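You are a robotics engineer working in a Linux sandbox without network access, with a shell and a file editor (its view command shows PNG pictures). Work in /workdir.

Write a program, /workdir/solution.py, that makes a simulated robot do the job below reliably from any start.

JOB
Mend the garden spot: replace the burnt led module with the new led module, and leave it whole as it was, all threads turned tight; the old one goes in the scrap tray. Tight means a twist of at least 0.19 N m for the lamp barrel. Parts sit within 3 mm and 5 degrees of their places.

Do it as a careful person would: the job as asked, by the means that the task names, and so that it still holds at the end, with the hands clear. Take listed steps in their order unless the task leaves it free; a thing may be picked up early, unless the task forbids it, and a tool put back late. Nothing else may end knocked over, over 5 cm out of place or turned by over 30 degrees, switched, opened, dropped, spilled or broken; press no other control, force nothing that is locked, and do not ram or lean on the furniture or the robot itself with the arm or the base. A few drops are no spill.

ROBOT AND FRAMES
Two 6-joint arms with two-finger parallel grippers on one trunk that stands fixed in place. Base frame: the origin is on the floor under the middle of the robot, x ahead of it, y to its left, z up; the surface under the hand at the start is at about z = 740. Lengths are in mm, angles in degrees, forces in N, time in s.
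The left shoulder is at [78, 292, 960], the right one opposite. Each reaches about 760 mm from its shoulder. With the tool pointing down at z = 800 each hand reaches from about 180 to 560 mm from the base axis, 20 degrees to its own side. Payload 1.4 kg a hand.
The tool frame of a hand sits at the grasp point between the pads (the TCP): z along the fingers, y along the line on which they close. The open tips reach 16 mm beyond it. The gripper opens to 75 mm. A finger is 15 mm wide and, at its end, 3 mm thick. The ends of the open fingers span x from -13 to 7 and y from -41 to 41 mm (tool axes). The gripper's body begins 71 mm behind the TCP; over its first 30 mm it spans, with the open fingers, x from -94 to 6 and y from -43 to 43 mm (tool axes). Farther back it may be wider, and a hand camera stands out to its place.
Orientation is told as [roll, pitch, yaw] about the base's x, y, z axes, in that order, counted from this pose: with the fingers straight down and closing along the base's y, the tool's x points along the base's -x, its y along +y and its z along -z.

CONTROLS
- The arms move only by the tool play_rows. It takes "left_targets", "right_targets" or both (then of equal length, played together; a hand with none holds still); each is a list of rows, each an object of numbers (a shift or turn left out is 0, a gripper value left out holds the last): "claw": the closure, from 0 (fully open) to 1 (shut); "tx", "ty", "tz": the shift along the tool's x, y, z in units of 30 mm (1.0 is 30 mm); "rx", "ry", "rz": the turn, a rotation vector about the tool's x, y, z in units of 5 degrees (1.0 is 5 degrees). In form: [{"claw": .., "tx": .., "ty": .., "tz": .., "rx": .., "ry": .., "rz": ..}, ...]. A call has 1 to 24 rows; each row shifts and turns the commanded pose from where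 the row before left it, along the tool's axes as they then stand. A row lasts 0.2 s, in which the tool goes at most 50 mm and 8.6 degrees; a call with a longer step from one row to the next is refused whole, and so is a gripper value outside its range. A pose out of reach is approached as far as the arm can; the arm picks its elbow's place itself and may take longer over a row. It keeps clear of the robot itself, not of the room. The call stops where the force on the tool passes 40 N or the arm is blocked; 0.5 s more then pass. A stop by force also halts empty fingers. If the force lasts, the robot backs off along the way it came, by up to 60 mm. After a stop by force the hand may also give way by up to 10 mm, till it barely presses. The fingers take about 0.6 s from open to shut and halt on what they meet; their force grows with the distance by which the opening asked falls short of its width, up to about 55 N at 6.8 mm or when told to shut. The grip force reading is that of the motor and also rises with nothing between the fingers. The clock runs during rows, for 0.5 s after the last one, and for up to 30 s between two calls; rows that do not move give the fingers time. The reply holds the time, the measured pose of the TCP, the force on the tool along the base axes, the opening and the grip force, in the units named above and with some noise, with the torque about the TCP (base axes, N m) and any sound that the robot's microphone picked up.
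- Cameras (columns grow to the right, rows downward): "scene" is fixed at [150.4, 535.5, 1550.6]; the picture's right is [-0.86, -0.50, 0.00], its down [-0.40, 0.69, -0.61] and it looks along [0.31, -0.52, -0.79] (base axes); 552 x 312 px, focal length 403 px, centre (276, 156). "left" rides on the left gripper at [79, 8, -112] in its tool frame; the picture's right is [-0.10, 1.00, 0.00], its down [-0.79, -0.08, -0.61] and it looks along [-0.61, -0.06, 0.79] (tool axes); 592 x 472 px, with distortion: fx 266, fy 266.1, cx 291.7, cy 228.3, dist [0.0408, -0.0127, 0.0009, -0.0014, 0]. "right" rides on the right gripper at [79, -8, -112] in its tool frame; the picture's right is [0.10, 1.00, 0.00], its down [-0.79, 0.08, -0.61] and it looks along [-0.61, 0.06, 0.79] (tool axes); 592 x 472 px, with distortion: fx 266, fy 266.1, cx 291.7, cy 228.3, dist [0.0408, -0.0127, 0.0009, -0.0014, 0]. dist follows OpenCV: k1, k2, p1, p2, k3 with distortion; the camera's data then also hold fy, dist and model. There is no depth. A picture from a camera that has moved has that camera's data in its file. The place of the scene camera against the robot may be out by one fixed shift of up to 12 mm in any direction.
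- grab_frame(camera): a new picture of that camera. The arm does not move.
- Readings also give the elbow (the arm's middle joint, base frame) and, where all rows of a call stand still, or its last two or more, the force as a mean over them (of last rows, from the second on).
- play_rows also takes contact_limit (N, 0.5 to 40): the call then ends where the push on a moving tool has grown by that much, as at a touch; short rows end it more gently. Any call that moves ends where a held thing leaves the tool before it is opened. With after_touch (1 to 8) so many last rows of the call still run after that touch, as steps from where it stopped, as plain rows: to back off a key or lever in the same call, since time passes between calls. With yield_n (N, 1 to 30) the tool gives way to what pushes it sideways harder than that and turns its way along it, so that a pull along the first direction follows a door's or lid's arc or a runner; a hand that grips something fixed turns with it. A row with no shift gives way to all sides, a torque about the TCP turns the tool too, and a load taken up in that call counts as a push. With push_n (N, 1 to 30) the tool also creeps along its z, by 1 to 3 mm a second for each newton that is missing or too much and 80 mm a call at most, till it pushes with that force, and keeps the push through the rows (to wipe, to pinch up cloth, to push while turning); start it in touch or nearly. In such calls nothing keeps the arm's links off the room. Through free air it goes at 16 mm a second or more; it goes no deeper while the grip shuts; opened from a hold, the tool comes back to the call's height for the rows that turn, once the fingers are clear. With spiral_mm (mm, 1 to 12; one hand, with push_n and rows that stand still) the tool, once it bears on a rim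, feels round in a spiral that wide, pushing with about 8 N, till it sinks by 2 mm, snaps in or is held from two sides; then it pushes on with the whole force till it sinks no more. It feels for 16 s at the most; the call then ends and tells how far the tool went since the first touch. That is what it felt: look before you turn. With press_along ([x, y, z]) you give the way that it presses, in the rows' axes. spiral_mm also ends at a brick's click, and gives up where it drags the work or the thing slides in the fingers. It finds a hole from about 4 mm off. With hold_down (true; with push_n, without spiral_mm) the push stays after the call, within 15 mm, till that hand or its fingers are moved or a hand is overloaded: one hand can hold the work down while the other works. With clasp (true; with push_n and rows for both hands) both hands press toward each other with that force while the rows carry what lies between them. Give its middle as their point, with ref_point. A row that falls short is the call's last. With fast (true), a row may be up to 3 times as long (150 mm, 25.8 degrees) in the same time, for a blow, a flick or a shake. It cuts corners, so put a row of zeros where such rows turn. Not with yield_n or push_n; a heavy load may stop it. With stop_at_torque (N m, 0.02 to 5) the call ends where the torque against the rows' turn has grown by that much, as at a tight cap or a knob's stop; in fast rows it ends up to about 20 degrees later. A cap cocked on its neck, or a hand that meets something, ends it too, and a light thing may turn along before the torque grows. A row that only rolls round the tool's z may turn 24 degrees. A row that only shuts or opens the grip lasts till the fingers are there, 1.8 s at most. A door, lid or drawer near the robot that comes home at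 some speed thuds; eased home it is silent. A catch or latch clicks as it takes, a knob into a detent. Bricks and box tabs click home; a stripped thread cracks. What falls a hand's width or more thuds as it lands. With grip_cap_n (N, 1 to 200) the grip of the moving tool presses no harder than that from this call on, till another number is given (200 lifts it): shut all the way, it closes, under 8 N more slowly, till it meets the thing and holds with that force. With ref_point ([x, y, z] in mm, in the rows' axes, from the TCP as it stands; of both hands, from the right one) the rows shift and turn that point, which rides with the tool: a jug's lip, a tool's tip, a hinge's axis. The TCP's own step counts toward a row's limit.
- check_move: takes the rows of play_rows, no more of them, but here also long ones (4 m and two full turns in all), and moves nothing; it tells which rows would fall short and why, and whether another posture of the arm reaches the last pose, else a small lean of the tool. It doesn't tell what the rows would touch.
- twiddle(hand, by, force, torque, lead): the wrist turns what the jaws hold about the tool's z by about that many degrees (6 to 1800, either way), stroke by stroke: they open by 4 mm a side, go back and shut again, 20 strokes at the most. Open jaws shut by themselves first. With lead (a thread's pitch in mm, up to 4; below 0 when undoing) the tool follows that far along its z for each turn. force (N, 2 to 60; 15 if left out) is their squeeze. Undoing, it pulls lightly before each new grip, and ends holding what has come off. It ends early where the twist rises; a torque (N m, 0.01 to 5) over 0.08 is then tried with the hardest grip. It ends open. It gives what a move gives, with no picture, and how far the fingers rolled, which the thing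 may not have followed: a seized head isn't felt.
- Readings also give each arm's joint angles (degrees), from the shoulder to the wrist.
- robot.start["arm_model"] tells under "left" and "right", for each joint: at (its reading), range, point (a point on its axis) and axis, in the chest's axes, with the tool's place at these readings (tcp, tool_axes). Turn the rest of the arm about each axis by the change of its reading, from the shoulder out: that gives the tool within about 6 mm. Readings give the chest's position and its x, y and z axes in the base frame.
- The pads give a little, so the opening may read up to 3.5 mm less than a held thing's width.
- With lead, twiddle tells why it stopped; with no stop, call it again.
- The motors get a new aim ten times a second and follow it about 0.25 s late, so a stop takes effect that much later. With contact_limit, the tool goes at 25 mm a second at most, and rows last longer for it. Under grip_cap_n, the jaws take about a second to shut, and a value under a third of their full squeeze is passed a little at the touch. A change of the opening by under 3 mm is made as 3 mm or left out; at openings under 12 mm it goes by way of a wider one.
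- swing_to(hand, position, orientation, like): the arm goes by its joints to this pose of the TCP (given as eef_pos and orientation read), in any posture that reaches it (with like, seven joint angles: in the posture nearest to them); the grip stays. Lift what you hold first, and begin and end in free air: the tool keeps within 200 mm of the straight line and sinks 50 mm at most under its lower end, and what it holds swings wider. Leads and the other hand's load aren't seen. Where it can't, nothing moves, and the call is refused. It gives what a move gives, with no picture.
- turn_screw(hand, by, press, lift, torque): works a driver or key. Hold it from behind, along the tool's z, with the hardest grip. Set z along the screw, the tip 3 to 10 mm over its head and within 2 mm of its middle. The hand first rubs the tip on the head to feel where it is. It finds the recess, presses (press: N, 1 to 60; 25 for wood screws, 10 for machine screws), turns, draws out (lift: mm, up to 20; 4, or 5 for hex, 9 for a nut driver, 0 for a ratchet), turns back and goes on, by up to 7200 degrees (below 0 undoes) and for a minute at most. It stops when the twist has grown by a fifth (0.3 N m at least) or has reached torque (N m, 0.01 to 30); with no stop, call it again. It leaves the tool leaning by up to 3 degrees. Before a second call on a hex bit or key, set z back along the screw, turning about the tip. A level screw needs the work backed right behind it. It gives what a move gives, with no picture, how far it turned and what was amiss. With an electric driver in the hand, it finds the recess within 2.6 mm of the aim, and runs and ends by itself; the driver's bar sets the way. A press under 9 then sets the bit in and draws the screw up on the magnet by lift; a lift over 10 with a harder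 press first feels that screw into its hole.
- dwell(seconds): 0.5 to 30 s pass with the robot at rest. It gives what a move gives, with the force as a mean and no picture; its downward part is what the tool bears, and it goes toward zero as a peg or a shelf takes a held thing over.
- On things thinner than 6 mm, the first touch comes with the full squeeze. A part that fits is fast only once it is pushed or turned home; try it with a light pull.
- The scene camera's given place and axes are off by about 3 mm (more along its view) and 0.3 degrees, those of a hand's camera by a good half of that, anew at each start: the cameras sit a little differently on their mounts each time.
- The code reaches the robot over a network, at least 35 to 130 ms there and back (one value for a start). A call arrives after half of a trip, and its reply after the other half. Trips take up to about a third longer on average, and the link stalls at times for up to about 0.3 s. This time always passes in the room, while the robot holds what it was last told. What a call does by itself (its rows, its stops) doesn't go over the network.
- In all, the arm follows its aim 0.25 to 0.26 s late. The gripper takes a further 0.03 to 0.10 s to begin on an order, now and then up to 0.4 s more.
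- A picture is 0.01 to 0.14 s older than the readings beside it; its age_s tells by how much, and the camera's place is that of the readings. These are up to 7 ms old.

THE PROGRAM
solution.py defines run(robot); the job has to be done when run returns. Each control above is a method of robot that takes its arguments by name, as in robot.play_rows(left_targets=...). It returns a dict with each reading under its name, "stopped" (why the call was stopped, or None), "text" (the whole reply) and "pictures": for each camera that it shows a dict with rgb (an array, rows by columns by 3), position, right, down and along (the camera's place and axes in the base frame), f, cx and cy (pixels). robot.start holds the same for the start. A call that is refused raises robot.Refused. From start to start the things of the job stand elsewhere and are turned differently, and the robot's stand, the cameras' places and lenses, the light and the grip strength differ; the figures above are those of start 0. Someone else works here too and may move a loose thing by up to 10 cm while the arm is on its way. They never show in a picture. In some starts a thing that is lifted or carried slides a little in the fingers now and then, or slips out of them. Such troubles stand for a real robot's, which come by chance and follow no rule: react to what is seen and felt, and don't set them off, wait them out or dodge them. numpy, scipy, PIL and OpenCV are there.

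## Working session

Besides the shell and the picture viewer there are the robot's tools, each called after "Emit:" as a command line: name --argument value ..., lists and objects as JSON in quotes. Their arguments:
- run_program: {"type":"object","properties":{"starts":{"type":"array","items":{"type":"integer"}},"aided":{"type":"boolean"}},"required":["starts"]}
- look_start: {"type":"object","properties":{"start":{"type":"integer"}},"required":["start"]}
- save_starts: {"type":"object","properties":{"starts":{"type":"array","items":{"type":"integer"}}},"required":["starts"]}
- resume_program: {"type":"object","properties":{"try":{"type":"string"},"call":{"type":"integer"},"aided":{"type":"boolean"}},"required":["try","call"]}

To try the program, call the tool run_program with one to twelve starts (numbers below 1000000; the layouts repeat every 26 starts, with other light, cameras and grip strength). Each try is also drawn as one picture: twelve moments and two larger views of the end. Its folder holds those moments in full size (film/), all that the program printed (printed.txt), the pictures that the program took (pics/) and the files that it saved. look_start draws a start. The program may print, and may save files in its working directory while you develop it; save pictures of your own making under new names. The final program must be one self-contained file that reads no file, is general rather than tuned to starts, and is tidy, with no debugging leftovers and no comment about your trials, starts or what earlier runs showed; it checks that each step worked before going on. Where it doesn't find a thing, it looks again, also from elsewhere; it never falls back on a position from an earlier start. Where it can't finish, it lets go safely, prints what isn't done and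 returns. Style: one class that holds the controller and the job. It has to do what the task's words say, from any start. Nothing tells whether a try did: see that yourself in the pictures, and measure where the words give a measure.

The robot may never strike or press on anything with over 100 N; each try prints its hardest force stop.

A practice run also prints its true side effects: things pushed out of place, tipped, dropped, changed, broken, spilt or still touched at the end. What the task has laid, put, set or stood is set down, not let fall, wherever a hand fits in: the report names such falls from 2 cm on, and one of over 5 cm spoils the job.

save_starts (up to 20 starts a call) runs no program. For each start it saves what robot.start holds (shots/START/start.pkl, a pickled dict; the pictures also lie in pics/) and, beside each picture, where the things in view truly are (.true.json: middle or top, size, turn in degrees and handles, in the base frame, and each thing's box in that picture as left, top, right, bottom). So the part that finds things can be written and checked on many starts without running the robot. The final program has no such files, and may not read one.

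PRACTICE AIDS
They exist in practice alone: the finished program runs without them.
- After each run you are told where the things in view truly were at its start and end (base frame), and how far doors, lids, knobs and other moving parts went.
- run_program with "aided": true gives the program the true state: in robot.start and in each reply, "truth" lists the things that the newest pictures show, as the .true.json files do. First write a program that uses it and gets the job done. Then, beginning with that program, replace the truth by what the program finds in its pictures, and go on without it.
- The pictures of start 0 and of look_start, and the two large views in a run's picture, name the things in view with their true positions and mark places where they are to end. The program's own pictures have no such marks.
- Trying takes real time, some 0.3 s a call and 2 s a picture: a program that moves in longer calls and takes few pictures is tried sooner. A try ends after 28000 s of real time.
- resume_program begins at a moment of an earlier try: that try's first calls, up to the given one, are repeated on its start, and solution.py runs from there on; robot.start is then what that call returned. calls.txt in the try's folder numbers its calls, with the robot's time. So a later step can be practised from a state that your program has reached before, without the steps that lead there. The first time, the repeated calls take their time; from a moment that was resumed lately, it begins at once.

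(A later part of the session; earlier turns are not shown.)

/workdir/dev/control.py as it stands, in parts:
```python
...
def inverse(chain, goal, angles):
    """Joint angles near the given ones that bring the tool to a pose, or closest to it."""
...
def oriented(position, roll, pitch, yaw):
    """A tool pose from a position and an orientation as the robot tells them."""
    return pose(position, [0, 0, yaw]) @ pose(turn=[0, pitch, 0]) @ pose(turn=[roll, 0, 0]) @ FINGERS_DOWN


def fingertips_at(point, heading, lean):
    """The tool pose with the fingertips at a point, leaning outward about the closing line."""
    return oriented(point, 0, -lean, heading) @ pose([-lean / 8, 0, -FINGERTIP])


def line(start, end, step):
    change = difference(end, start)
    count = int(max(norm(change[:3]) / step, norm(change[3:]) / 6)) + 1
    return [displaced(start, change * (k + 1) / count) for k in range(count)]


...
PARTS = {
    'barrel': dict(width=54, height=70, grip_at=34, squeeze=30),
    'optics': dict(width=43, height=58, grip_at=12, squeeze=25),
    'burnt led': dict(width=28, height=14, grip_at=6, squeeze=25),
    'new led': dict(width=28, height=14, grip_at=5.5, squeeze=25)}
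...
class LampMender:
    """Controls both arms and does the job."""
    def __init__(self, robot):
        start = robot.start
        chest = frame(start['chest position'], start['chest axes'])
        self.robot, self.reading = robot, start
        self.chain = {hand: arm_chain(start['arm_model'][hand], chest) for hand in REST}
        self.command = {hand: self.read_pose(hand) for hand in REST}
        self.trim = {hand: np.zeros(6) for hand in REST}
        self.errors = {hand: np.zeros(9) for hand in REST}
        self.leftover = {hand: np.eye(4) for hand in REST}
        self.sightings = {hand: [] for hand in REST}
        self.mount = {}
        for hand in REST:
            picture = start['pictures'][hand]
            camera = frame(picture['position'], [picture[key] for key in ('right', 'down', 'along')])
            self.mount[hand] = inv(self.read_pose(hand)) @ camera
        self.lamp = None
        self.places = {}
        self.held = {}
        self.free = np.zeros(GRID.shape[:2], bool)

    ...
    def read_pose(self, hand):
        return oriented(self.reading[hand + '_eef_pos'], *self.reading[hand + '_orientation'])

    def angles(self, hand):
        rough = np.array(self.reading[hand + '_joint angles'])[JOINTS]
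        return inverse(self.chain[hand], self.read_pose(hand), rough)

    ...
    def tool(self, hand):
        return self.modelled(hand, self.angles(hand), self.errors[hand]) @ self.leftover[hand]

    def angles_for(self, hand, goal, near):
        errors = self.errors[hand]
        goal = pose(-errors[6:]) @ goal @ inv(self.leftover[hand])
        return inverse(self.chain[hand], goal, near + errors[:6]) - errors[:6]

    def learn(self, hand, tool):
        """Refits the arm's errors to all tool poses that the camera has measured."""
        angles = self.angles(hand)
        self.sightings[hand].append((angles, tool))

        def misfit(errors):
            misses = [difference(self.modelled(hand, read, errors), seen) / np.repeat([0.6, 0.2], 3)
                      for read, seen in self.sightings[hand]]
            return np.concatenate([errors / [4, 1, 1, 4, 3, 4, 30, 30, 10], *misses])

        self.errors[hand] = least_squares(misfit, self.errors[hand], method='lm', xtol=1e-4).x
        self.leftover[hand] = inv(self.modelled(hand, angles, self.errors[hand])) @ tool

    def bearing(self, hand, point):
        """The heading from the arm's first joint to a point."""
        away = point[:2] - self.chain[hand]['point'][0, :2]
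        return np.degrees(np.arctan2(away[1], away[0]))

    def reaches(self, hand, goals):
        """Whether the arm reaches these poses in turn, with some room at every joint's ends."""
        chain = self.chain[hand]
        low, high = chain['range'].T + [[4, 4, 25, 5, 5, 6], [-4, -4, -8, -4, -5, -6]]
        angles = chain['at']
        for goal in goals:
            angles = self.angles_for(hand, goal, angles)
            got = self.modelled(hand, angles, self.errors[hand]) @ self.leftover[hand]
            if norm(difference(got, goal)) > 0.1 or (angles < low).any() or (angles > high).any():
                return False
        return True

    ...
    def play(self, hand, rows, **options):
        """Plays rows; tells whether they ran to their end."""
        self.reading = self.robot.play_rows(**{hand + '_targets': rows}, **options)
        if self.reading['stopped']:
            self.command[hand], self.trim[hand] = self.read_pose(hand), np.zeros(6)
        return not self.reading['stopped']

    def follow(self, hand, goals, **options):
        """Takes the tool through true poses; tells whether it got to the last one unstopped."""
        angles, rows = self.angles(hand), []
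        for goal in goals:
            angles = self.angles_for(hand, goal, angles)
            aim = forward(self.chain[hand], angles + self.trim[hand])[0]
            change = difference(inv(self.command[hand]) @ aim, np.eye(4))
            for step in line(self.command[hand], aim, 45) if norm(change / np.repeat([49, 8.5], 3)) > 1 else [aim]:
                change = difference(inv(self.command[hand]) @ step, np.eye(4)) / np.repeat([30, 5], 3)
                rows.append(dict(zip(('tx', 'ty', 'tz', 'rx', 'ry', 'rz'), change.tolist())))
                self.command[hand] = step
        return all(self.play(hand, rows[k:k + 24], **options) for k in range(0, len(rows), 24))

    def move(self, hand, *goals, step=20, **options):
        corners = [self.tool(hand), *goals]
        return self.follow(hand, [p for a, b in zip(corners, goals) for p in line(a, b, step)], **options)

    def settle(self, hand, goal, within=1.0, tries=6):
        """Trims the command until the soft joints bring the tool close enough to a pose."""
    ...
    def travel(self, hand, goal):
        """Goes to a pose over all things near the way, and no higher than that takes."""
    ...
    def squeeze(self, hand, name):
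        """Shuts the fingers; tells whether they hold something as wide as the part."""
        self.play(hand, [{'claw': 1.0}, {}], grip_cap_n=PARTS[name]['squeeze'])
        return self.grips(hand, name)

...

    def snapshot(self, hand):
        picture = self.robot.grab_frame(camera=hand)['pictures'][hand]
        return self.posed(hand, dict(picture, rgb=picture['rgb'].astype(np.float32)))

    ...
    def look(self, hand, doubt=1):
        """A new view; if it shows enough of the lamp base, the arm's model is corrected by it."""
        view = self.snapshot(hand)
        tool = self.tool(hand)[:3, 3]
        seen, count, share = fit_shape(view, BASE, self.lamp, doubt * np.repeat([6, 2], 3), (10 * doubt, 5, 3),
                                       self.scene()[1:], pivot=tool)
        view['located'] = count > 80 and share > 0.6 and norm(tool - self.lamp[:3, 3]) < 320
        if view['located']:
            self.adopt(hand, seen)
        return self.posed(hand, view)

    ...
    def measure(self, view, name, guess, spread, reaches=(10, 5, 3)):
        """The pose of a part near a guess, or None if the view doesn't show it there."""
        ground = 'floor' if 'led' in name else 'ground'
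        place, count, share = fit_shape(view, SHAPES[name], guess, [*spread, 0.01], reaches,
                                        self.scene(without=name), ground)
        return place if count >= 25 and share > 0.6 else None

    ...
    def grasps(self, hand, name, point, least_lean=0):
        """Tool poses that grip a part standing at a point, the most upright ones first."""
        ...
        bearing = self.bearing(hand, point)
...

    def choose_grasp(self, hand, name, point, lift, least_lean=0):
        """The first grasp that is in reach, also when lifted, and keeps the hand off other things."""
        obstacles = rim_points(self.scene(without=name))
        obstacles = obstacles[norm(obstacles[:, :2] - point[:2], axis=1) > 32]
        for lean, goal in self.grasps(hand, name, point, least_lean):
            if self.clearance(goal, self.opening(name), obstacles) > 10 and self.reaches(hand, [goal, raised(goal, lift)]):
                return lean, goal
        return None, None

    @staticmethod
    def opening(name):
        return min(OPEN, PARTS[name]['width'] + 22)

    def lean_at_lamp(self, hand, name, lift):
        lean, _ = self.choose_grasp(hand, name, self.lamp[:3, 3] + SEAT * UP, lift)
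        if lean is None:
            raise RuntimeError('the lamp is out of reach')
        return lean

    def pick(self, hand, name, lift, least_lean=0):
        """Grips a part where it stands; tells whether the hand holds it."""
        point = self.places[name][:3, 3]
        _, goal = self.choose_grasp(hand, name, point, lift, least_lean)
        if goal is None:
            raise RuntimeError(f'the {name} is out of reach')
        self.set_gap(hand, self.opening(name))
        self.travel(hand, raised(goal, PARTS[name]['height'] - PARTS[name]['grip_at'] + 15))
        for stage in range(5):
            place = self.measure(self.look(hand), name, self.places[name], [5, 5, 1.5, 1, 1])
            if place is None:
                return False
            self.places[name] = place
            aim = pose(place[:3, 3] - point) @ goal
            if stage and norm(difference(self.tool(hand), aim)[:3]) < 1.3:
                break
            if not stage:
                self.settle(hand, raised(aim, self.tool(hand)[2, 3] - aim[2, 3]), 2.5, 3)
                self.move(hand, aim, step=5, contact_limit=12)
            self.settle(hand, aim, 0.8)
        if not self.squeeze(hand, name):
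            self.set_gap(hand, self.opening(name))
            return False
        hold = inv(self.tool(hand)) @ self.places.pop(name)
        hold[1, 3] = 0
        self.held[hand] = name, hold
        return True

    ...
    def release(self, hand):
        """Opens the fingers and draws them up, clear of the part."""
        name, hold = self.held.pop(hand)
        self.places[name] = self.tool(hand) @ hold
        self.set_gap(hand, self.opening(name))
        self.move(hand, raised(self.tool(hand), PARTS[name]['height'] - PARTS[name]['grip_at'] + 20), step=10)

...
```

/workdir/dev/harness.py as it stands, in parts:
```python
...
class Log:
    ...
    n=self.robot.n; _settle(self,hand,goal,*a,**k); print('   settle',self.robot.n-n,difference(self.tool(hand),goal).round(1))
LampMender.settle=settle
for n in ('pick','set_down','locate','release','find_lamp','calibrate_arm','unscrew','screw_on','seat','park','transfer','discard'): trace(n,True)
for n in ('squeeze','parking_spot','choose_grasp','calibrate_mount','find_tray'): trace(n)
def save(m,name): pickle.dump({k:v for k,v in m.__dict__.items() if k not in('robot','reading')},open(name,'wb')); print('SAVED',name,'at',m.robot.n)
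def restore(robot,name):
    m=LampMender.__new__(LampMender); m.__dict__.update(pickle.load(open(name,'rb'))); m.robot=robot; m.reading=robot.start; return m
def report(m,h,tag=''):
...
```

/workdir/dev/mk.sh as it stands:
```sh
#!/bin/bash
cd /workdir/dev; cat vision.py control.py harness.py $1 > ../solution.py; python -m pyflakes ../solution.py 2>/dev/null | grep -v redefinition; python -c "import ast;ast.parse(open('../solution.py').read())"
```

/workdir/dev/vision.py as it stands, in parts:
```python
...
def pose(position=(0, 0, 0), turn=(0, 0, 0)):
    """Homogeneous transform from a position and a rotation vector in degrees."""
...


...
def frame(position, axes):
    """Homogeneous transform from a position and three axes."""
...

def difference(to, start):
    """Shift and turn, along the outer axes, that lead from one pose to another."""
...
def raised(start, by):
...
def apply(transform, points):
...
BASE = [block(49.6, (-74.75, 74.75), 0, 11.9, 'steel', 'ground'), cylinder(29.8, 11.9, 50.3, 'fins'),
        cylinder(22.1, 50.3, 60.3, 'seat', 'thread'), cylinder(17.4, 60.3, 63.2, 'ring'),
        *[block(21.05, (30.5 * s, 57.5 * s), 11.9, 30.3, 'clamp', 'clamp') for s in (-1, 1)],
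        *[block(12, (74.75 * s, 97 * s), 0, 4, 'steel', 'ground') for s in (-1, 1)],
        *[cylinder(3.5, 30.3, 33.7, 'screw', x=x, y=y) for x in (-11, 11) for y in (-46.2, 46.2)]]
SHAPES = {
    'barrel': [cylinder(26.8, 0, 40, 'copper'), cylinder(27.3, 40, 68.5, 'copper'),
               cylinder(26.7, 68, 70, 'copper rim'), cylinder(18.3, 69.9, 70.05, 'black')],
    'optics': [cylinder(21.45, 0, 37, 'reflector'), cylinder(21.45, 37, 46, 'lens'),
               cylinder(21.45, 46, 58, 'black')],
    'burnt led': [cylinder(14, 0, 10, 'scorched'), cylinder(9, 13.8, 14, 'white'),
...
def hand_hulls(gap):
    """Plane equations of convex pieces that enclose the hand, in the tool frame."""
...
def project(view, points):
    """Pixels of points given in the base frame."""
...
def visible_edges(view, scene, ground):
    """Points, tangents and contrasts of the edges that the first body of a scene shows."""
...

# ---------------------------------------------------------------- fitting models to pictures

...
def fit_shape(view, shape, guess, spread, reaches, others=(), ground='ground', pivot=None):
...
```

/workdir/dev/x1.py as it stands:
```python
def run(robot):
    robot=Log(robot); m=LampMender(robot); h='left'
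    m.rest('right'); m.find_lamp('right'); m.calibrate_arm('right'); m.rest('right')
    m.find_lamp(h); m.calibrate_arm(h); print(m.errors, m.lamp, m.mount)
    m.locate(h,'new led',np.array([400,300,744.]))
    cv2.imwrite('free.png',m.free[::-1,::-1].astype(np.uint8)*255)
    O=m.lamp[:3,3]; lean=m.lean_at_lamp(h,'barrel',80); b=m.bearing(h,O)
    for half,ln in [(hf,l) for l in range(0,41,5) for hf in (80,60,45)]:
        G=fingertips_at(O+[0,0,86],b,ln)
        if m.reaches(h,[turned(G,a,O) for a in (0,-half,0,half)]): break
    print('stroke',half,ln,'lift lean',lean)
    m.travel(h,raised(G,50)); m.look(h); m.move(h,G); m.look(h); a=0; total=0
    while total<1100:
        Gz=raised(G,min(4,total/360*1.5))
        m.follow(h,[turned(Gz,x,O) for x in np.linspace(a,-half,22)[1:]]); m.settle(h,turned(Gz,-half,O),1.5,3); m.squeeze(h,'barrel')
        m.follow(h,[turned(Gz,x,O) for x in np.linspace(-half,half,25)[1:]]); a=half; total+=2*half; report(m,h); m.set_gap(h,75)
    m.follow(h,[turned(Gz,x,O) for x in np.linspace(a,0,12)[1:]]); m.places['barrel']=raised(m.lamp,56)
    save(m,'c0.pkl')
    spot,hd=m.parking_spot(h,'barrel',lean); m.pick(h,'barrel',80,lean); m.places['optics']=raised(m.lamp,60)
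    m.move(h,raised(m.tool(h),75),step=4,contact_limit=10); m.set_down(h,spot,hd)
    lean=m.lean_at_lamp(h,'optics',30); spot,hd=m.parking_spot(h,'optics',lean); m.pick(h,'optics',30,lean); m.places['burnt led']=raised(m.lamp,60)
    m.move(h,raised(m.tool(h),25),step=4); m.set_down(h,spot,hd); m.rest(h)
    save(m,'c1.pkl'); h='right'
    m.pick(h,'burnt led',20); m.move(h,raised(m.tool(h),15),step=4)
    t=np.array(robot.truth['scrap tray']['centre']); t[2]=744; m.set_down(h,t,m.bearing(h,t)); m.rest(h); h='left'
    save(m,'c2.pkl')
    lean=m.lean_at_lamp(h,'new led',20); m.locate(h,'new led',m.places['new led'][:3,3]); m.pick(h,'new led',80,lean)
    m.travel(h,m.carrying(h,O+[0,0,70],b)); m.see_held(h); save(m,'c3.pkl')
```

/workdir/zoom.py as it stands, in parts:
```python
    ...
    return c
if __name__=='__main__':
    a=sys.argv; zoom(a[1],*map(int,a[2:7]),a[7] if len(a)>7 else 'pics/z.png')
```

```bash
cd /workdir; cut -c1-230 runs/015_start17/printed.txt | head -120
```

```text
> find_lamp (right) t=2 #1
   calibrate_mount (right,{}) -> True
> calibrate_arm (right) t=4 #3
   look #5 right 212 0.93  at [-69.3 -57.6 206.1]/15.7 surprise [ 0.6 -1.8 -0.4 -0.2  0.4 -0.2] F [-1.5, -1.6, -0.9] gap 75.0
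   look #7 right 179 0.96  at [-41.4 -30.8 178.2]/20.5 surprise [-1.9  1.6  0.2  0.3  0.2  0.2] F [-2.4, -1.8, -0.7] gap 75.0
   look #9 right 251 0.91  at [-40.2 -27.7 178.7]/20.3 surprise [-0.3 -0.6  0.  -0.4  0.1 -0.5] F [-3.2, -2.9, 0.3] gap 75.0
   look #11 right 224 0.91  at [-21.9 -16.5 162.3]/21.2 surprise [-1.4  1.2 -1.   0.3 -0.1  0.7] F [-3.1, -2.1, 0.1] gap 75.0
> find_lamp (left) t=21 #12
   calibrate_mount (left,{}) -> True
> calibrate_arm (left) t=23 #14
   look #16 left 236 0.98  at [-78.1  45.4 206.8]/10.1 surprise [ 0.3 -0.7 -0.2 -0.3  0.2  0.1] F [-2.1, 0.5, -1.1] gap 75.0
   look #18 left 263 0.96  at [-45.5  21.3 177.6]/10.0 surprise [-1.2 -2.2  0.4  0.3  0.3  0.8] F [-3.2, 0.3, -0.2] gap 75.0
   look #20 left 222 0.97  at [-41.2  30.3 176.4]/10.7 surprise [ 1.5  3.1 -0.9 -0.5 -0.4 -0.6] F [-2.5, 0.9, -0.2] gap 75.0
   look #22 left 280 0.97  at [-28.5  12.9 158.4]/18.9 surprise [-0.8 -2.7 -0.5 -0.3  0.3  0.1] F [1.8, -1.4, 0.9] gap 75.0
{'left': array([ -0.49,   0.11,   0.41,  -2.14,  -0.62,   2.53, -10.75,   4.09,   3.42]), 'right': array([ 0.15,  0.15, -0.39,  0.12,  0.29,  0.17, -3.05, -0.95, -1.31])} [[  1.    -0.     0.   508.34]
 [  0.     1.     0.    45.23]
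 [  0.     0.     1.   740.  ]
 [  0.     0.     0.     1.  ]] {'left': array([[  -0.1 ,   -0.79,   -0.61,   79.7 ],
       [   1.  ,   -0.08,   -0.06,    8.05],
       [   0.  ,   -0.61,    0.79, -113.08],
       [   0.  ,    0.  ,    0.  ,    1.  ]]), 'right': array([[   0.1 ,   -0.79,   -0.61,   79.27],
       [   1.  ,    0.08,    0.06,   -8.32],
       [   0.  ,   -0.61,    0.79, -112.26],
       [   0.  ,    0.  ,    0.  ,    1.  ]])}
> locate (left,new led,[400. 300. 744.]) t=35 #22
   look #24 left 137 0.83  at [-120.6  252.1  135.4]/1.0 surprise [ 5.3 -0.6  2.6 -0.3  0.2  0.1] F [-0.3, 0.0, 0.6] gap 75.0
   measure new led None 4 0.09 [ 7.4 -1.   0.1  0.   0.  -0. ]
   measure new led [-20.5 285.8   4.1]/0.2 37 0.9 [-1.1 -0.6  0.1  0.  -0.2 -0. ]
   choose_grasp (left,barrel,[508.34  45.23 800.  ],80) -> (20,[505.6  46.8 849.9]/20.0)
stroke 60 15 lift lean 20
   look #26 left 236 0.96  at [  1.9   0.9 154.6]/17.1 surprise [ 1.1  1.8 -0.6  0.  -0.8 -0. ] F [-1.8, -0.5, 0.0] gap 75.0
   look #28 left 318 0.95  at [ -5.    4.8 102.7]/13.8 surprise [-0.9  1.1 -1.4  0.4  0.4  0.1] F [-3.3, 1.8, -0.3] gap 75.0
   settle 3 [-3.1  1.3 -2.9  0.7  0.7 -0.2]
   squeeze (left,barrel) -> True
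     t=61 [-5.2 -2.8 97.6]/13.6 yaw 29.2 F [-2.8, 0.9, -0.2] T [-0.01, 0.12, -0.09] 53.6 28.3
   settle 0 [-0.2  0.3 -0.7 -0.  -0.4  1.2]
   squeeze (left,barrel) -> True
      truth barrel[510, 43, 828] t0 y148|
     t=74 [ -4.4  -1.9 100.1]/14.3 yaw 28.8 F [4.4, -2.9, 1.6] T [0.23, 0.2, -0.06] 53.3 28.1
   settle 0 [ 0.3  0.   0.3  0.1 -0.5  1.2]
   squeeze (left,barrel) -> True
     t=88 [ -3.6  -1.7 102.3]/14.2 yaw 28.7 F [-3.2, 3.2, 0.6] T [-0.25, -0.1, -0.01] 52.6 26.9
   settle 0 [ 0.9  0.4  0.8 -0.  -0.5  1.1]
   squeeze (left,barrel) -> True
      truth barrel[510, 43, 829] t0 y24|
     t=101 [ -4.   -1.9 100.9]/14.3 yaw 28.4 F [1.7, -1.9, 3.5] T [0.1, 0.12, -0.04] 53.3 28.8
   settle 0 [ 0.9  0.3 -0.1  0.2 -0.5  0.8]
   squeeze (left,barrel) -> True
     t=114 [ -4.8  -0.3 102.3]/14.5 yaw 28.2 F [-3.9, 3.3, -0.3] T [-0.23, -0.22, -0.08] 53.3 28.1
   settle 2 [ 0.6  0.1  0.4  0.1 -0.2 -0.4]
   squeeze (left,barrel) -> True
      truth barrel[510, 43, 830] t0 y-96|
     t=129 [ -4.8  -1.3 102.1]/14.1 yaw 28.4 F [-4.1, 4.7, 0.0] T [-0.48, -0.36, -0.06] 52.8 28.4
   settle 0 [-0.7  0.4 -0.4  0.1 -0.2  0.1]
   squeeze (left,barrel) -> True
     t=143 [ -3.8  -1.5 106. ]/14.6 yaw 28.0 F [2.3, -0.5, 5.9] T [0.0, 0.06, -0.05] 53.2 28.3
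   settle 0 [ 0.3 -0.3  1.   0.1 -0.3  0.3]
   squeeze (left,barrel) -> True
      truth barrel[510, 43, 831] t0 y140|
     t=156 [ -3.6  -1.5 104.8]/14.7 yaw 28.4 F [-3.5, 1.2, -0.7] T [0.13, 0.0, -0.09] 53.5 28.3
   settle 0 [-0.6 -0.4  0.6  0.2 -0.6  0.9]
   squeeze (left,barrel) -> True
     t=169 [ -2.9  -1.3 106.5]/15.0 yaw 28.0 F [3.0, -0.8, 5.4] T [0.09, 0.16, -0.07] 53.1 27.5
   settle 0 [ 0.9 -0.9  0.8  0.2 -0.4  0.8]
   squeeze (left,barrel) -> True
      truth louvre[510, 42, 852] t0 y-87| barrel[511, 41, 836] t1 y18|
     t=183 [ -3.5  -3.8 106.7]/14.7 yaw 28.2 F [-2.3, 1.4, -0.8] T [-0.02, 0.03, -0.01] 52.8 27.9
      truth louvre[509, 41, 852] t0 y-87| barrel[510, 43, 831] t0 y19|
SAVED c0.pkl at 74
   parking_spot (left,barrel,20) -> ([404.  88. 740.],-31.64)
> pick (left,barrel,80,20) t=186 #74
   choose_grasp (left,barrel,[508.34  45.23 796.  ],80,20) -> (20,[505.6  46.8 845.9]/20.0)
   look #77 left 253 0.97  at [ -8.7   1.2 151.7]/18.4 surprise [-0.8 -1.6 -0.6 -0.  -0.3 -0.3] F [1.1, 0.1, -0.7] gap 74.8
   measure barrel [-0.1  0.1 55.6]/0.2 125 0.92 [-0.1  0.1 -0.4 -0.   0.2  0. ]
   settle 2 [-0.6 -0.4 -2.3  0.1  0.1 -0.1]
   settle 6 [ 0.1  0.3  1.3 -0.1 -0.  -0.1]
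   look #87 left 294 0.95  at [ -4.1   3.  107. ]/19.6 surprise [-1.5  1.2  0.2  0.1  0.4 -0. ] F [0.5, -1.1, 0.8] gap 74.8
   measure barrel [-0.1  0.1 56.2]/0.4 162 0.91 [-0.   0.   0.6  0.1  0.2 -0. ]
   settle 4 [ 0.2  0.7  0.1 -0.   0.2 -0.1]
   look #92 left 294 0.94  at [ -2.5   2.1 106.6]/19.9 surprise [ 0.1 -0.2  0.3  0.  -0.1  0. ] F [1.6, -0.8, -0.1] gap 74.8
   measure barrel [-0.1  0.  56.2]/0.4 166 0.91 [-0.  -0.1 -0.   0.  -0.  -0. ]
   squeeze (left,barrel) -> True
   pick (left,barrel,80,20) -> True
      truth louvre[510, 42, 852] t0 y-87|
      #94 play_rows ["stopped in row 4 (left hand): the force on the tool changed by as much as was asked; the commanded pose now lies on the row's line, as far along as the tool got"] stopped in row 4 (left hand): the force on th
> set_down (left,[404.  88. 740.],-31.64) t=206 #94
      truth louvre[509, 44, 852] t0 y-88| barrel[402, 90, 790] t0 y17|
      truth barrel[403, 89, 790] t0 y17|
   look #96 left 75 0.94 NOT LOCATED at [-109.8   46.3   63.4]/19.3 surprise [0. 0. 0. 0. 0. 0.] F [0.3, 0.8, -0.4] gap 53.3
   measure barrel [-107.8   45.    13.7]/0.6 149 0.87 [ 0.4 -0.1  0.1 -0.1 -0.5 -0. ]
      truth barrel[405, 89, 785] t0 y17|
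      truth barrel[405, 88, 786] t0 y17|
   settle 3 [ 0.2 -0.1 -1.7  0.1 -0.1  0.1]
      truth barrel[406, 88, 775] t0 y17|
> release (left) t=214 #100
   set_down (left,[404.  88. 740.],-31.64) -> True
   choose_grasp (left,optics,[508.34  45.23 800.  ],30) -> (15,[506.3  46.4 827.9]/15.0)
   parking_spot (left,optics,15) -> ([464. 184. 740.],-46.01)
> pick (left,optics,30,15) t=217 #102
   choose_grasp (left,optics,[508.34  45.23 800.  ],30,15) -> (15,[506.3  46.4 827.9]/15.0)
      truth lens[509, 44, 842] t0 y-89|
   look #105 left 50 0.16 NOT LOCATED at [  1.   -0.2 147.3]/15.8 surprise [0. 0. 0. 0. 0. 0.] F [2.3, -1.8, -1.1] gap 65.0
   measure optics None 28 0.2 [-0.2  2.2 -0.1  0.3 -0.1  0. ]
   pick (left,optics,30,15) -> False
> set_down (left,[464. 184. 740.],-46.01) t=223 #106
Traceback (most recent call last):
  File "solution.py", line 885, in run
    m.move(h,raised(m.tool(h),25),step=4); m.set_down(h,spot,hd); m.rest(h)
                                           ~~~~~~~~~~^^^^^^^^^^^
  File "solution.py", line 836, in g
    r=f(self,*a,**k)
  File "solution.py", line 791, in set_down
    self.travel(hand, self.carrying(hand, point + 15 * UP, heading))
                      ~~~~~~~~~~~~~^^^^^^^^^^^^^^^^^^^^^^^^^^^^^^^^
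  File "solution.py", line 762, in carrying
    upright = self.tool(hand) @ self.held[hand][1]
```

```bash
cd /workdir/dev; cat > ov.py <<'E'
"""ov.py run idx... : overlay predicted edges on looks (by call number)"""
import sys,pickle
src=open('/workdir/dev/vision.py').read()+open('/workdir/dev/control.py').read(); exec(src)
np.set_printoptions(precision=2,suppress=True,linewidth=200)
def load(path):
    out=[]
    with open(path,'rb') as f:
        while True:
            try: out.append(pickle.load(f))
            except EOFError: return out
def looks(run):
    import glob
    L=load(glob.glob('/workdir/runs/%s*/log.pkl'%run)[0]); n=0; out={}; last=None; rd=L[0][2]
    for name,kw,r in L[1:]:
        if name!='note':
            n+=1
            if name=='grab_frame': last=r
            else: rd=r
        elif kw['kind']=='look':
            p=last['pictures'][kw['hand']]; v=dict(p,rgb=p['rgb'].astype(np.float32),camera=kw['camera'],hulls=[E@inv(kw['tool']) for E in hand_hulls(kw['gap'])])
            places=dict(kw['places'],**{nm:kw['tool']@hold for h,(nm,hold) in kw['held'].items() if h==kw['hand']})
            out[n]=dict(kw,view=v,all=places,reading=rd,pic=p)
    return out
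def draw(view,items,s=2,crop=None):
    im=cv2.resize((255*(view['rgb'][...,::-1]/255.)**.75).astype(np.uint8),None,fx=s,fy=s,interpolation=cv2.INTER_CUBIC)
    for X,c in items:
        for u,v in project(view,X): cv2.circle(im,(int((u+.5)*s),int((v+.5)*s)),1 if s>1 else 0,c,-1)
    im=np.ascontiguousarray(im[::-1,::-1])
    return np.ascontiguousarray(im[crop[1]*s:crop[3]*s,crop[0]*s:crop[2]*s]) if crop else im
def overlay(k,s=2,crop=None):
    sc=[(k['lamp'],BASE)]+[(p,SHAPES[n]) for n,p in k['all'].items()]; it=[]
    for i in range(len(sc)):
        X=visible_edges(k['view'],[sc[i]]+sc[:i]+sc[i+1:],'ground')[0]
        if len(X): it.append((apply(sc[i][0],X),(255,255,0) if i==0 else (255,0,255)))
    return draw(k['view'],it,s,crop)
if __name__=='__main__':
    import argparse
    a=argparse.ArgumentParser(); a.add_argument('run'); a.add_argument('n',type=int,nargs='+'); a.add_argument('-s',type=int,default=1); a.add_argument('-c',type=int,default=2); a.add_argument('--crop',type=int,nargs=4); a=a.parse_args()
    K=looks(a.run); ims=[]
    for n in a.n:
        im=overlay(K[n],a.s,a.crop); cv2.putText(im,str(n),(5,15),0,.5,(0,255,255)); ims.append(im); print(n,'age',K[n]['pic'].get('age_s'))
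    while len(ims)%a.c and len(ims)>a.c: ims.append(0*ims[0])
    cv2.imwrite('/workdir/pics/z.png',np.vstack([np.hstack(ims[i:i+a.c]) for i in range(0,len(ims),a.c)]))
E
python ov.py 015 96 105; python - <<'E'
exec(open('ov.py').read().split("if __name__")[0])
K=looks('015')
for n,k in K.items():
    p=k['pic']; h=k['hand']; G=oriented(k['reading'][h+'_eef_pos'],*k['reading'][h+'_orientation']); C=frame(p['position'],[p['right'],p['down'],p['along']]); print(n,(inv(G)@C)[:3,3],p.get('age_s'))
E
```

```text
96 age 0.046
105 age 0.045
5 [  79.63   -7.77 -113.11] 0.021
7 [  78.88   -8.16 -112.38] 0.022
9 [  79.72   -7.31 -112.87] 0.044
11 [  79.19   -8.16 -112.04] 0.014
16 [  78.66    7.98 -111.93] 0.034
18 [  79.45    6.48 -112.31] 0.025
20 [  78.71    8.17 -112.12] 0.047
22 [  78.81    6.54 -111.34] 0.031
24 [  78.69    7.88 -111.5 ] 0.039
26 [  79.45    7.63 -111.97] 0.043
28 [  78.66    7.38 -111.78] 0.038
77 [  78.37    7.32 -112.34] 0.028
87 [  79.39    7.39 -112.09] 0.043
92 [  79.06    7.17 -112.07] 0.042
96 [  78.67    7.21 -111.39] 0.046
105 [  79.26    7.38 -113.73] 0.045
```

View /workdir/pics/z.png

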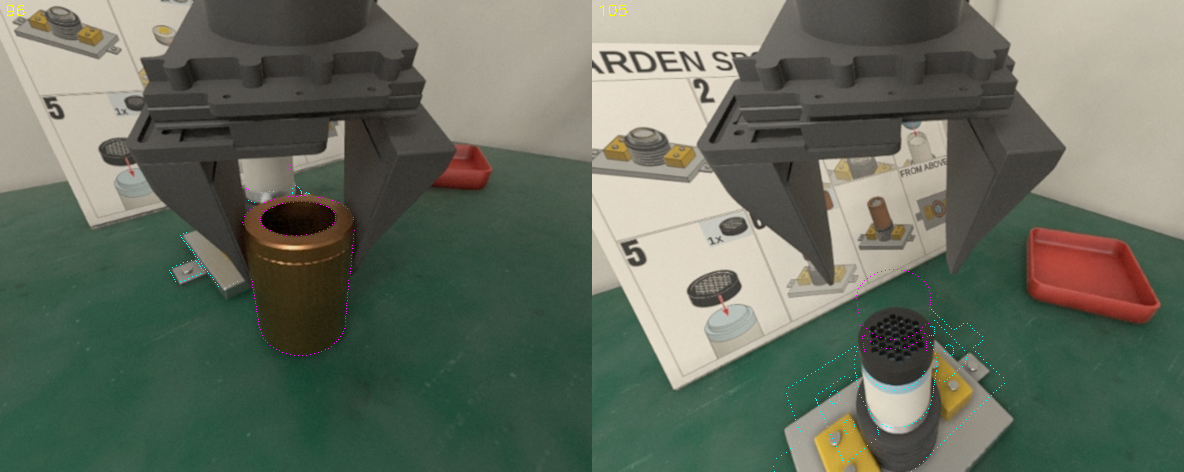

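```bash
cd /workdir/dev; python - <<'E'
exec(open('ov.py').read().split("if __name__")[0])
K=looks('015')
for n in (26,77,92,96,105):
    k=K[n]; r=k['reading']; print(n,r['clock'],r['left_eef_pos'],r['left_orientation'],r['left_joint angles'],k['angles'],k['tool'][:3,3],k['pic']['position'],k['camera'][:3,3],k['pic']['along'],k['camera'][:3,2])
k=K[105]; v=k['view']; best=(0,0,0)
for dx in (-30,-15,0,15):
    r=fit_shape(v,BASE,pose([dx,0,0])@k['lamp'],[30,30,30,8,8,8],(20,10,5,3,3),[(pose([dx,0,60])@k['lamp'],SHAPES['optics'])])
    t=k['lamp']@inv(r[0])@k['tool']; print(r[1],r[2],difference(t,k['tool']))
L=load('/workdir/runs/015_start17/log.pkl')
c=[x for x in L if x[0] not in('note','start')]
for i in range(100,105): print(i+1,c[i][0],len(c[i][1].get('left_targets',[])),c[i][2].get('clock'),c[i][2].get('left_eef_pos'),c[i][2].get('left_orientation'))
E
```

```text
26 44.2 [514.2, 44.2, 891.6] [1.3, -14.8, -32.6] [29.8, 63.8, 0.0, 26.6, 74.8, 90.6, -2.7] [29.78 63.7  26.77 74.69 90.58 -2.71] [510.26  46.14 894.59] [428.1 105.3 979.7] [418.88 107.   979.15] [ 0.64 -0.46 -0.61] [ 0.68 -0.45 -0.58]
77 189.1 [504.5, 45.6, 890.4] [1.8, -16.3, -33.1] [30.4, 54.5, 0.0, 44.6, 64.4, 91.1, -2.7] [30.32 54.58 44.61 64.45 91.03 -2.65] [499.64  46.42 891.65] [417.1 107.1 976.4] [406.83 108.24 973.92] [ 0.66 -0.47 -0.58] [ 0.69 -0.46 -0.56]
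92 201.9 [511.1, 46.0, 844.6] [1.3, -18.2, -32.7] [29.8, 54.0, 0.0, 56.3, 51.5, 90.4, -2.8] [29.72 53.99 56.32 51.45 90.38 -2.82] [505.84  47.37 846.61] [420.9 109.4 926.5] [411.27 110.49 925.83] [ 0.67 -0.48 -0.56] [ 0.7  -0.47 -0.54]
96 209.5 [403.5, 91.3, 801.4] [1.1, -17.6, -34.6] [31.7, 32.2, 0.0, 105.1, 25.0, 90.3, -2.7] [ 31.66  32.25 105.13  24.99  90.22  -2.8 ] [398.59  91.5  803.38] [316.9 157.2 883.9] [307.08 157.57 883.78] [ 0.65 -0.5  -0.56] [ 0.68 -0.49 -0.55]
105 220.6 [515.2, 43.3, 885.9] [1.0, -14.1, -32.8] [29.7, 66.9, 0.0, 21.7, 77.2, 90.2, -2.9] [29.73 67.19 21.14 77.54 90.26 -2.97] [509.3   45.06 887.34] [430.2 104.5 977. ] [420.18 105.63 974.47] [ 0.64 -0.46 -0.62] [ 0.66 -0.45 -0.6 ]
155 0.7948717948717948 [10.54 -6.74 17.11 -1.56 -2.95  0.15]
197 0.8106995884773662 [10.64 -6.67 17.05 -1.59 -2.92  0.11]
63 0.19384615384615383 [ 47.3  -24.68  -0.99   5.96  19.72  -0.76]
51 0.1619047619047619 [-21.91  20.43  12.66  -4.9   -1.52   0.47]
101 play_rows 1 214.8 [408.6, 88.6, 785.0] [1.2, -18.3, -34.6]
102 play_rows 6 216.7 [415.0, 87.3, 839.0] [1.2, -19.2, -34.4]
103 play_rows 1 217.9 [413.9, 87.6, 839.5] [1.2, -18.8, -34.5]
104 play_rows 10 220.6 [515.2, 43.3, 885.9] [1.0, -14.1, -32.8]
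105 grab_frame 0 None None None
```

```bash
cd /workdir/dev; cat > x2.py <<'E'
def run(robot):
    robot=Log(robot); m=restore(robot,'/workdir/runs/015_start17/c0.pkl'); h='left'; m.places={'optics':raised(m.lamp,60)}; m.command[h]=m.read_pose(h); m.trim[h]=np.zeros(6); O=m.lamp[:3,3]; b=m.bearing(h,O)
    def chk():
        v=m.snapshot(h); t=m.tool(h); best=max((fit_shape(v,BASE,pose([dx,0,0])@m.lamp,[30,30,30,8,8,8],(20,10,5,3,3),[(pose([dx,0,60])@m.lamp,SHAPES['optics'])]) for dx in(-30,-15,0)),key=lambda r:r[1])
        T=m.lamp@inv(best[0])@t; q=m.angles(h); print(m.reading['clock'],best[1],round(best[2],2),q,difference(T,t),m.angles_for(h,T,q)-q,v['age_s'],m.reading['left_contact_force'])
    chk(); m.reading=robot.dwell(seconds=1); chk()
    for lean,z in [(15,132),(18,132),(22,132),(18,132),(15,132),(14,132),(25,132)]:
        m.move(h,fingertips_at(O+[0,0,z],b,lean)); chk(); m.reading=robot.dwell(seconds=.5); chk()
E
./mk.sh x2.py
```

```text
(no output)
```

Emit:
resume_program --try "runs/015_start17" --call 104 --aided true

```text
start 17: the program ran to its end; ended at 243 s after 31 calls; force stops 0; side effects: none; picture: runs/016_start17/film.png
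truly, at the start (base frame, mm): led module middle [488.0, 329.0, 751.0], turned -110.0 degrees; honeycomb louvre middle [510.0, 43.0, 852.0], turned -90.0 degrees; lamp barrel middle [510.0, 43.0, 827.0], turned -90.0 degrees; scrap tray top [519.0, -259.0, 744.0], turned -58.0 degrees; scrap tray middle [519.0, -259.0, 754.0], turned -58.0 degrees; spares tray middle [488.0, 329.0, 747.0], turned -110.0 degrees
truly, at the end (base frame, mm): led module middle [488.0, 329.0, 751.0], turned -110.0 degrees; beam reflector middle [509.0, 43.0, 819.0], turned -87.0 degrees; daylight lens middle [509.0, 44.0, 842.0], turned -89.0 degrees; honeycomb louvre middle [509.0, 44.0, 852.0], turned -88.0 degrees; lamp barrel middle [406.0, 88.0, 775.0], turned 17.0 degrees; scrap tray top [519.0, -259.0, 744.0], turned -58.0 degrees; leaflet middle [756.0, -19.0, 873.0], turned -89.0 degrees; spares tray middle [488.0, 329.0, 747.0], turned -110.0 degrees; scrap tray middle [519.0, -259.0, 754.0], turned -58.0 degrees
220.6 202 0.81 [29.71 66.95 21.68 77.25 90.25 -2.98] [ 9.02 -7.78 16.62 -1.41 -2.8  -0.16] [ 0.3  -1.07 -1.2  -1.19  0.18  0.09] 0.022 [1.6, -0.9, 0.3]
222.7 308 0.95 [29.71 66.59 22.21 77.27 90.29 -2.89] [-0.57 -2.54 -1.39  0.27  0.08 -0.25] [ 0.34  3.64 -7.05  3.6   0.21  0.03] 0.033 [1.9, -2.4, -0.1]
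224.1 295 0.97 [29.98 66.75 21.53 78.29 90.31 -2.92] [-0.08  0.28 -2.4   0.37  0.46  0.01] [ 0.01  3.48 -6.49  3.48  0.1  -0.01] 0.031 [1.5, -0.9, -0.7]
225.6 298 0.95 [30.03 66.98 21.3  78.89 90.35 -2.89] [ 0.8   0.08 -1.39  0.16  0.16 -0.  ] [-0.03  3.25 -6.27  3.17  0.05 -0.05] 0.032 [2.7, -0.4, -0.2]
226.9 306 0.97 [29.96 57.53 39.39 68.95 90.39 -2.84] [ -8.42   4.59 -12.97   1.     1.78  -0.15] [ 0.01 -1.07  4.83 -1.72 -0.04 -0.13] 0.044 [0.8, -1.1, -0.4]
228.7 286 0.95 [29.94 57.12 39.8  67.25 90.27 -2.93] [-0.16 -0.03  0.07  0.13  0.06 -0.04] [ 0.04  0.19 -0.4   0.32  0.08 -0.03] 0.035 [-3.1, 1.3, -1.2]
229.9 299 0.95 [30.01 50.49 53.47 58.3  90.36 -2.94] [ 0.31  0.11 -1.17 -0.12 -0.17  0.02] [-0.03 -0.24  0.72 -0.7  -0.02 -0.  ] 0.04 [2.5, -1.1, -0.4]
231.4 293 0.95 [30.06 50.34 53.84 56.59 90.41 -2.86] [-0.73  1.03 -1.29  0.07  0.15 -0.02] [-0.07 -0.16  0.55 -0.22 -0.05 -0.08] 0.022 [2.9, -2.1, 0.5]
232.7 250 0.96 [29.98 56.48 40.93 64.15 90.32 -2.95] [-2.42  1.54 -0.69  0.22  0.48 -0.07] [-0.03 -0.34  0.71  0.15 -0.07 -0.08] 0.017 [-3.8, 2.3, -1.3]
234.2 273 0.93 [29.97 56.65 40.64 65.78 90.33 -2.88] [-0.13 -0.01 -0.08  0.05  0.   -0.12] [ 0.02 -0.    0.02  0.01  0.01 -0.11] 0.035 [-1.3, 1.2, 0.0]
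235.4 227 0.8 [30.03 67.92 18.86 78.19 90.31 -2.95] [ 7.83 -4.12 13.46 -0.73 -1.53  0.14] [ 0.01 -1.26 -0.   -0.7   0.16  0.11] 0.017 [-0.8, 0.6, -0.7]
237.1 301 0.91 [30.05 68.96 16.85 80.76 90.3  -2.95] [ 3.03 -1.32 -0.13  0.19  0.12  0.09] [-0.   -3.17  6.68 -3.82  0.13  0.06] 0.025 [1.1, -1.0, 0.6]
238.3 309 0.92 [30.08 68.09 18.91 80.17 90.34 -2.93] [ 3.98 -1.9   0.3   0.22  0.2   0.06] [-0.    0.15 -0.   -0.07  0.11  0.03] 0.046 [0.4, -0.2, -1.1]
239.9 310 0.93 [30.08 69.14 16.74 81.39 90.34 -2.94] [ 4.01 -2.06  0.17  0.19  0.13  0.07] [ 0.01 -1.68  3.75 -2.11  0.11  0.05] 0.044 [0.1, 0.2, 0.0]
241.4 66 0.24 [29.96 46.43 60.68 52.25 90.34 -2.83] [-12.6   16.98  -3.13  -2.3   -4.23  -2.9 ] [ -1.22 -10.04  18.88 -13.58  -1.69  -3.76] 0.032 [2.9, -0.5, -0.7]
243.0 271 0.94 [29.93 45.95 61.81 49.6  90.33 -2.83] [-1.96  0.3  -0.68  0.14  0.18 -0.23] [ 0.08 -0.26  0.57 -0.07 -0.03 -0.15] 0.034 [-1.5, 0.8, -0.6]
```

```bash
cd /workdir/dev; cat > x2.py <<'E'
def run(robot):
    robot=Log(robot); m=restore(robot,'/workdir/runs/015_start17/c0.pkl'); h='left'; m.places={'optics':raised(m.lamp,60)}; m.command[h]=m.read_pose(h); m.trim[h]=np.zeros(6); O=m.lamp[:3,3]; b=m.bearing(h,O)
    G=fingertips_at(O+[0,0,132],b,25); m.move(h,G)
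    def show(tag):
        q=m.angles(h); qc=inverse(m.chain[h],m.command[h],q); print(tag,m.reading['clock'],difference(m.tool(h),G)[:3],'q-cmd',q-qc)
    def dw(t=.5): m.reading=robot.dwell(seconds=t)
    show('move')
    for i in range(3): dw(); show(' dwell')
    for i in range(8):
        q=m.angles(h); m.trim[h]+=.6*(m.angles_for(h,G,q)-q); m.follow(h,[G]); show('trim'); dw(); show(' dwell')
    for i in range(3): m.play(h,[{'tz':1e-4}]); show('tiny')
    for i in range(3): m.play(h,[{}]); show('zero')
    for i in range(3):
        m.follow(h,[raised(G,-3),raised(G,-6),raised(G,-9)]); dw(); show('down9'); m.follow(h,[G]); dw(); show('up')
    for i in range(3):
        m.follow(h,[raised(G,-3),raised(G,-6),raised(G,-9)],contact_limit=10); dw(); show('down9c'); m.follow(h,[G]); dw(); show('up')
E
./mk.sh x2.py
```

```text
(no output)
```

Emit:
resume_program --try "runs/015_start17" --call 104 --aided true

```text
start 17: the program ran to its end; ended at 271 s after 50 calls; force stops 0; side effects: none; picture: runs/017_start17/film.png
truly, at the start (base frame, mm): led module middle [488.0, 329.0, 751.0], turned -110.0 degrees; honeycomb louvre middle [510.0, 43.0, 852.0], turned -90.0 degrees; lamp barrel middle [510.0, 43.0, 827.0], turned -90.0 degrees; scrap tray top [519.0, -259.0, 744.0], turned -58.0 degrees; scrap tray middle [519.0, -259.0, 754.0], turned -58.0 degrees; spares tray middle [488.0, 329.0, 747.0], turned -110.0 degrees
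truly, at the end (base frame, mm): led module middle [488.0, 329.0, 751.0], turned -110.0 degrees; beam reflector middle [509.0, 43.0, 819.0], turned -87.0 degrees; daylight lens middle [509.0, 44.0, 842.0], turned -89.0 degrees; honeycomb louvre middle [509.0, 44.0, 852.0], turned -88.0 degrees; lamp barrel middle [406.0, 88.0, 775.0], turned 17.0 degrees; scrap tray top [519.0, -259.0, 744.0], turned -58.0 degrees; leaflet middle [756.0, -19.0, 873.0], turned -89.0 degrees; spares tray middle [488.0, 329.0, 747.0], turned -110.0 degrees; scrap tray middle [519.0, -259.0, 754.0], turned -58.0 degrees
8 -0.29 -0.08]
 dwell 226.7 [-1.93  1.04  1.26] q-cmd [-0.05  0.05 -0.59  1.69 -0.29 -0.09]
trim 227.5 [-0.13 -0.44  1.61] q-cmd [-0.04  0.16 -1.    1.85 -0.39 -0.08]
 dwell 228.6 [ 0.49 -0.84  1.34] q-cmd [-0.04  0.02 -0.62  1.32 -0.41 -0.07]
trim 229.4 [ 0.5  -1.05  0.64] q-cmd [-0.02  0.06 -0.68  1.22 -0.5  -0.05]
 dwell 230.5 [ 0.61 -1.05  0.65] q-cmd [-0.03 -0.04 -0.5   1.03 -0.51 -0.06]
trim 231.4 [ 1.38 -1.74  1.35] q-cmd [ 0.06  0.09 -0.89  1.02 -0.43 -0.07]
 dwell 232.5 [ 1.58 -1.73  1.46] q-cmd [ 0.05  0.13 -1.    1.08 -0.43 -0.08]
trim 233.3 [ 0.9  -0.95  0.64] q-cmd [ 0.06  0.07 -0.86  0.86 -0.44 -0.12]
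 dwell 234.4 [ 0.9  -0.95  0.54] q-cmd [ 0.06  0.07 -0.84  0.84 -0.44 -0.12]
trim 235.3 [-0.26  0.63 -1.4 ] q-cmd [-0.02  0.06 -0.51  0.74 -0.48 -0.08]
 dwell 236.3 [-0.26  0.63 -1.4 ] q-cmd [-0.02  0.06 -0.51  0.74 -0.48 -0.08]
trim 237.2 [ 0.13  0.63 -1.09] q-cmd [-0.08  0.03 -0.33  0.55 -0.53 -0.08]
 dwell 238.2 [ 0.23  0.64 -0.99] q-cmd [-0.09  0.05 -0.39  0.59 -0.53 -0.09]
trim 239.1 [ 0.51 -0.25 -0.17] q-cmd [-0.08  0.11 -0.51  0.56 -0.58 -0.12]
 dwell 240.2 [ 0.62 -0.25  0.04] q-cmd [-0.08  0.01 -0.37  0.41 -0.59 -0.12]
tiny 241.0 [ 0.61 -0.35  0.04] q-cmd [-0.07  0.02 -0.39  0.42 -0.59 -0.12]
tiny 242.0 [ 0.71 -0.35  0.14] q-cmd [-0.08  0.05 -0.46  0.46 -0.59 -0.12]
tiny 242.8 [ 0.71 -0.35  0.24] q-cmd [-0.08  0.04 -0.48  0.48 -0.59 -0.12]
zero 243.6 [ 0.81 -0.34  0.34] q-cmd [-0.09  0.07 -0.54  0.52 -0.59 -0.13]
zero 244.4 [ 0.81 -0.45  0.34] q-cmd [-0.08  0.08 -0.56  0.53 -0.59 -0.12]
zero 245.2 [ 0.8  -0.54  0.54] q-cmd [-0.06  0.09 -0.62  0.58 -0.58 -0.11]
down9 247.6 [-1.34  1.04 -8.22] q-cmd [-0.09 -0.21 -0.25  0.91 -0.54 -0.05]
up 249.5 [ 1.62 -0.85  0.26] q-cmd [-0.05 -0.01 -0.3   0.06 -0.49 -0.09]
down9 251.8 [-0.78  0.57 -5.81] q-cmd [-0.08 -0.18 -0.82  1.36 -0.54 -0.03]
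up 253.7 [ 1.43 -0.15 -0.55] q-cmd [-0.11 -0.03 -0.12 -0.01 -0.47 -0.05]
down9 256.1 [-1.43  2.14 -8.43] q-cmd [-0.19 -0.27 -0.12  0.94 -0.53 -0.05]
up 258.0 [ 1.05  0.44 -1.36] q-cmd [-0.17 -0.07  0.11 -0.09 -0.59 -0.11]
down9c 260.5 [ 0.4   1.   -4.99] q-cmd [-0.18 -0.08 -1.16  1.49 -0.54 -0.04]
up 262.6 [2.91 0.49 1.17] q-cmd [-0.25 -0.01 -0.49  0.15 -0.5  -0.09]
down9c 264.9 [-0.57  1.88 -6.52] q-cmd [-0.21 -0.18 -0.69  1.32 -0.54 -0.07]
up 267.0 [ 0.83  0.85 -0.27] q-cmd [-0.2  -0.09 -0.13  0.27 -0.56 -0.04]
down9c 269.3 [-0.88  1.47 -5.92] q-cmd [-0.15 -0.22 -0.76  1.43 -0.52 -0.01]
up 271.2 [ 2.3  -0.02  1.06] q-cmd [-0.17  0.03 -0.56  0.28 -0.5  -0.1 ]
```

```bash
cd /workdir/dev; python - <<'E'
s=open('control.py').read()
s=s.replace("[[4, 4, 25, 5, 5, 6], [-4, -4, -8, -4, -5, -6]]","[[4, 4, 32, 5, 5, 6], [-4, -4, -8, -4, -5, -6]]")
s=s.replace('''    def snapshot(self, hand):
''','''    def snapshot(self, hand):
        self.reading = self.robot.dwell(seconds=0.6)
''')
s=s.replace('''            angles = self.angles(hand)
            self.trim[hand] = np.clip(self.trim[hand] + 0.45 * (self.angles_for(hand, goal, angles) - angles), -3, 3)
            self.follow(hand, [goal])
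''','''            self.retrim(hand, goal, 0.5)
            self.follow(hand, [goal, goal])

    def retrim(self, hand, goal, gain):
        angles = self.angles(hand)
        self.trim[hand] = np.clip(self.trim[hand] + gain * (self.angles_for(hand, goal, angles) - angles), -3, 3)

    def descend(self, hand, goal, heights):
        """Sinks to heights over a pose in turn, trimming out the joints' lag on the way."""
        for height in heights:
            stop = raised(goal, height)
            self.follow(hand, line(self.aim[hand], stop, 5) + [stop])
            if height > heights[-1]:
                self.retrim(hand, stop, 0.7)
''')
s=s.replace('''        angles, rows = self.angles(hand), []
''','''        angles, rows = self.angles(hand), []
        self.aim[hand] = goals[-1]
''')
s=s.replace('''        self.trim = {hand''','''        self.aim = dict(self.command)
        self.trim = {hand''')
s=s.replace('''            self.command[hand], self.trim[hand] = self.read_pose(hand), np.zeros(6)
''','''            self.command[hand], self.trim[hand] = self.read_pose(hand), np.zeros(6)
            self.aim[hand] = self.tool(hand)
''')
s=s.replace('''        corners = [self.tool(hand), *goals]''','''        corners = [self.aim[hand], *goals]''')
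s=s.replace('''        for lean, goal in self.grasps(hand, name, point, least_lean):
''','''        lift = max(lift, self.hover(name))
        for lean, goal in self.grasps(hand, name, point, least_lean):
''')
s=s.replace('''    def lean_at_lamp(''','''    @staticmethod
    def hover(name):
        """How far over its grasp the hand is clear of a part."""
        return PARTS[name]['height'] - PARTS[name]['grip_at'] + 15

    def lean_at_lamp(''')
a=s.index("        self.travel(hand, raised(goal, PARTS[name]['height'] - PARTS[name]['grip_at'] + 15))"); b=s.index("        if not self.squeeze(hand, name):")
s=s[:a]+'''        self.travel(hand, raised(goal, self.hover(name)))
        for heights in ([16, 11], [6, 0], None, None, None):
            place = self.measure(self.look(hand), name, self.places[name], [5, 5, 1.5, 1, 1])
            if place is None:
                return False
            self.places[name] = place
            aim = pose(place[:3, 3] - point) @ goal
            if heights:
                self.retrim(hand, self.aim[hand], 0.6)
                self.descend(hand, aim, heights)
            elif norm(difference(self.tool(hand), aim)[:3]) < 1.5:
                break
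            else:
                self.settle(hand, aim, 0.9)
'''+s[b:]
s=s.replace("""        self.move(hand, raised(self.tool(hand), PARTS[name]['height'] - PARTS[name]['grip_at'] + 20), step=10)""","""        self.move(hand, raised(self.tool(hand), self.hover(name) + 5), step=10)""")
s=s.replace("count > 80 and share > 0.6 and norm(tool - self.lamp[:3, 3]) < 320","count > 80 and share > 0.6 and norm(tool - self.lamp[:3, 3]) < 280")
open('control.py','w').write(s)
s=open('harness.py').read()
s=s.replace("LampMender.settle=settle\n","""LampMender.settle=settle
_descend=LampMender.descend
def descend(self,hand,goal,heights,*a,**k):
    r=_descend(self,hand,goal,heights,*a,**k); print('   descend',heights,difference(self.tool(hand),raised(goal,heights[-1])).round(1)); return r
LampMender.descend=descend
""")
open('harness.py','w').write(s)
s=open('x1.py').read()
s=s.replace("m.move(h,raised(m.tool(h),75),step=4,contact_limit=10)","m.move(h,raised(m.tool(h),75),step=4)")
open('x1.py','w').write(s)
E
./mk.sh x1.py
```

```text
(no output)
```

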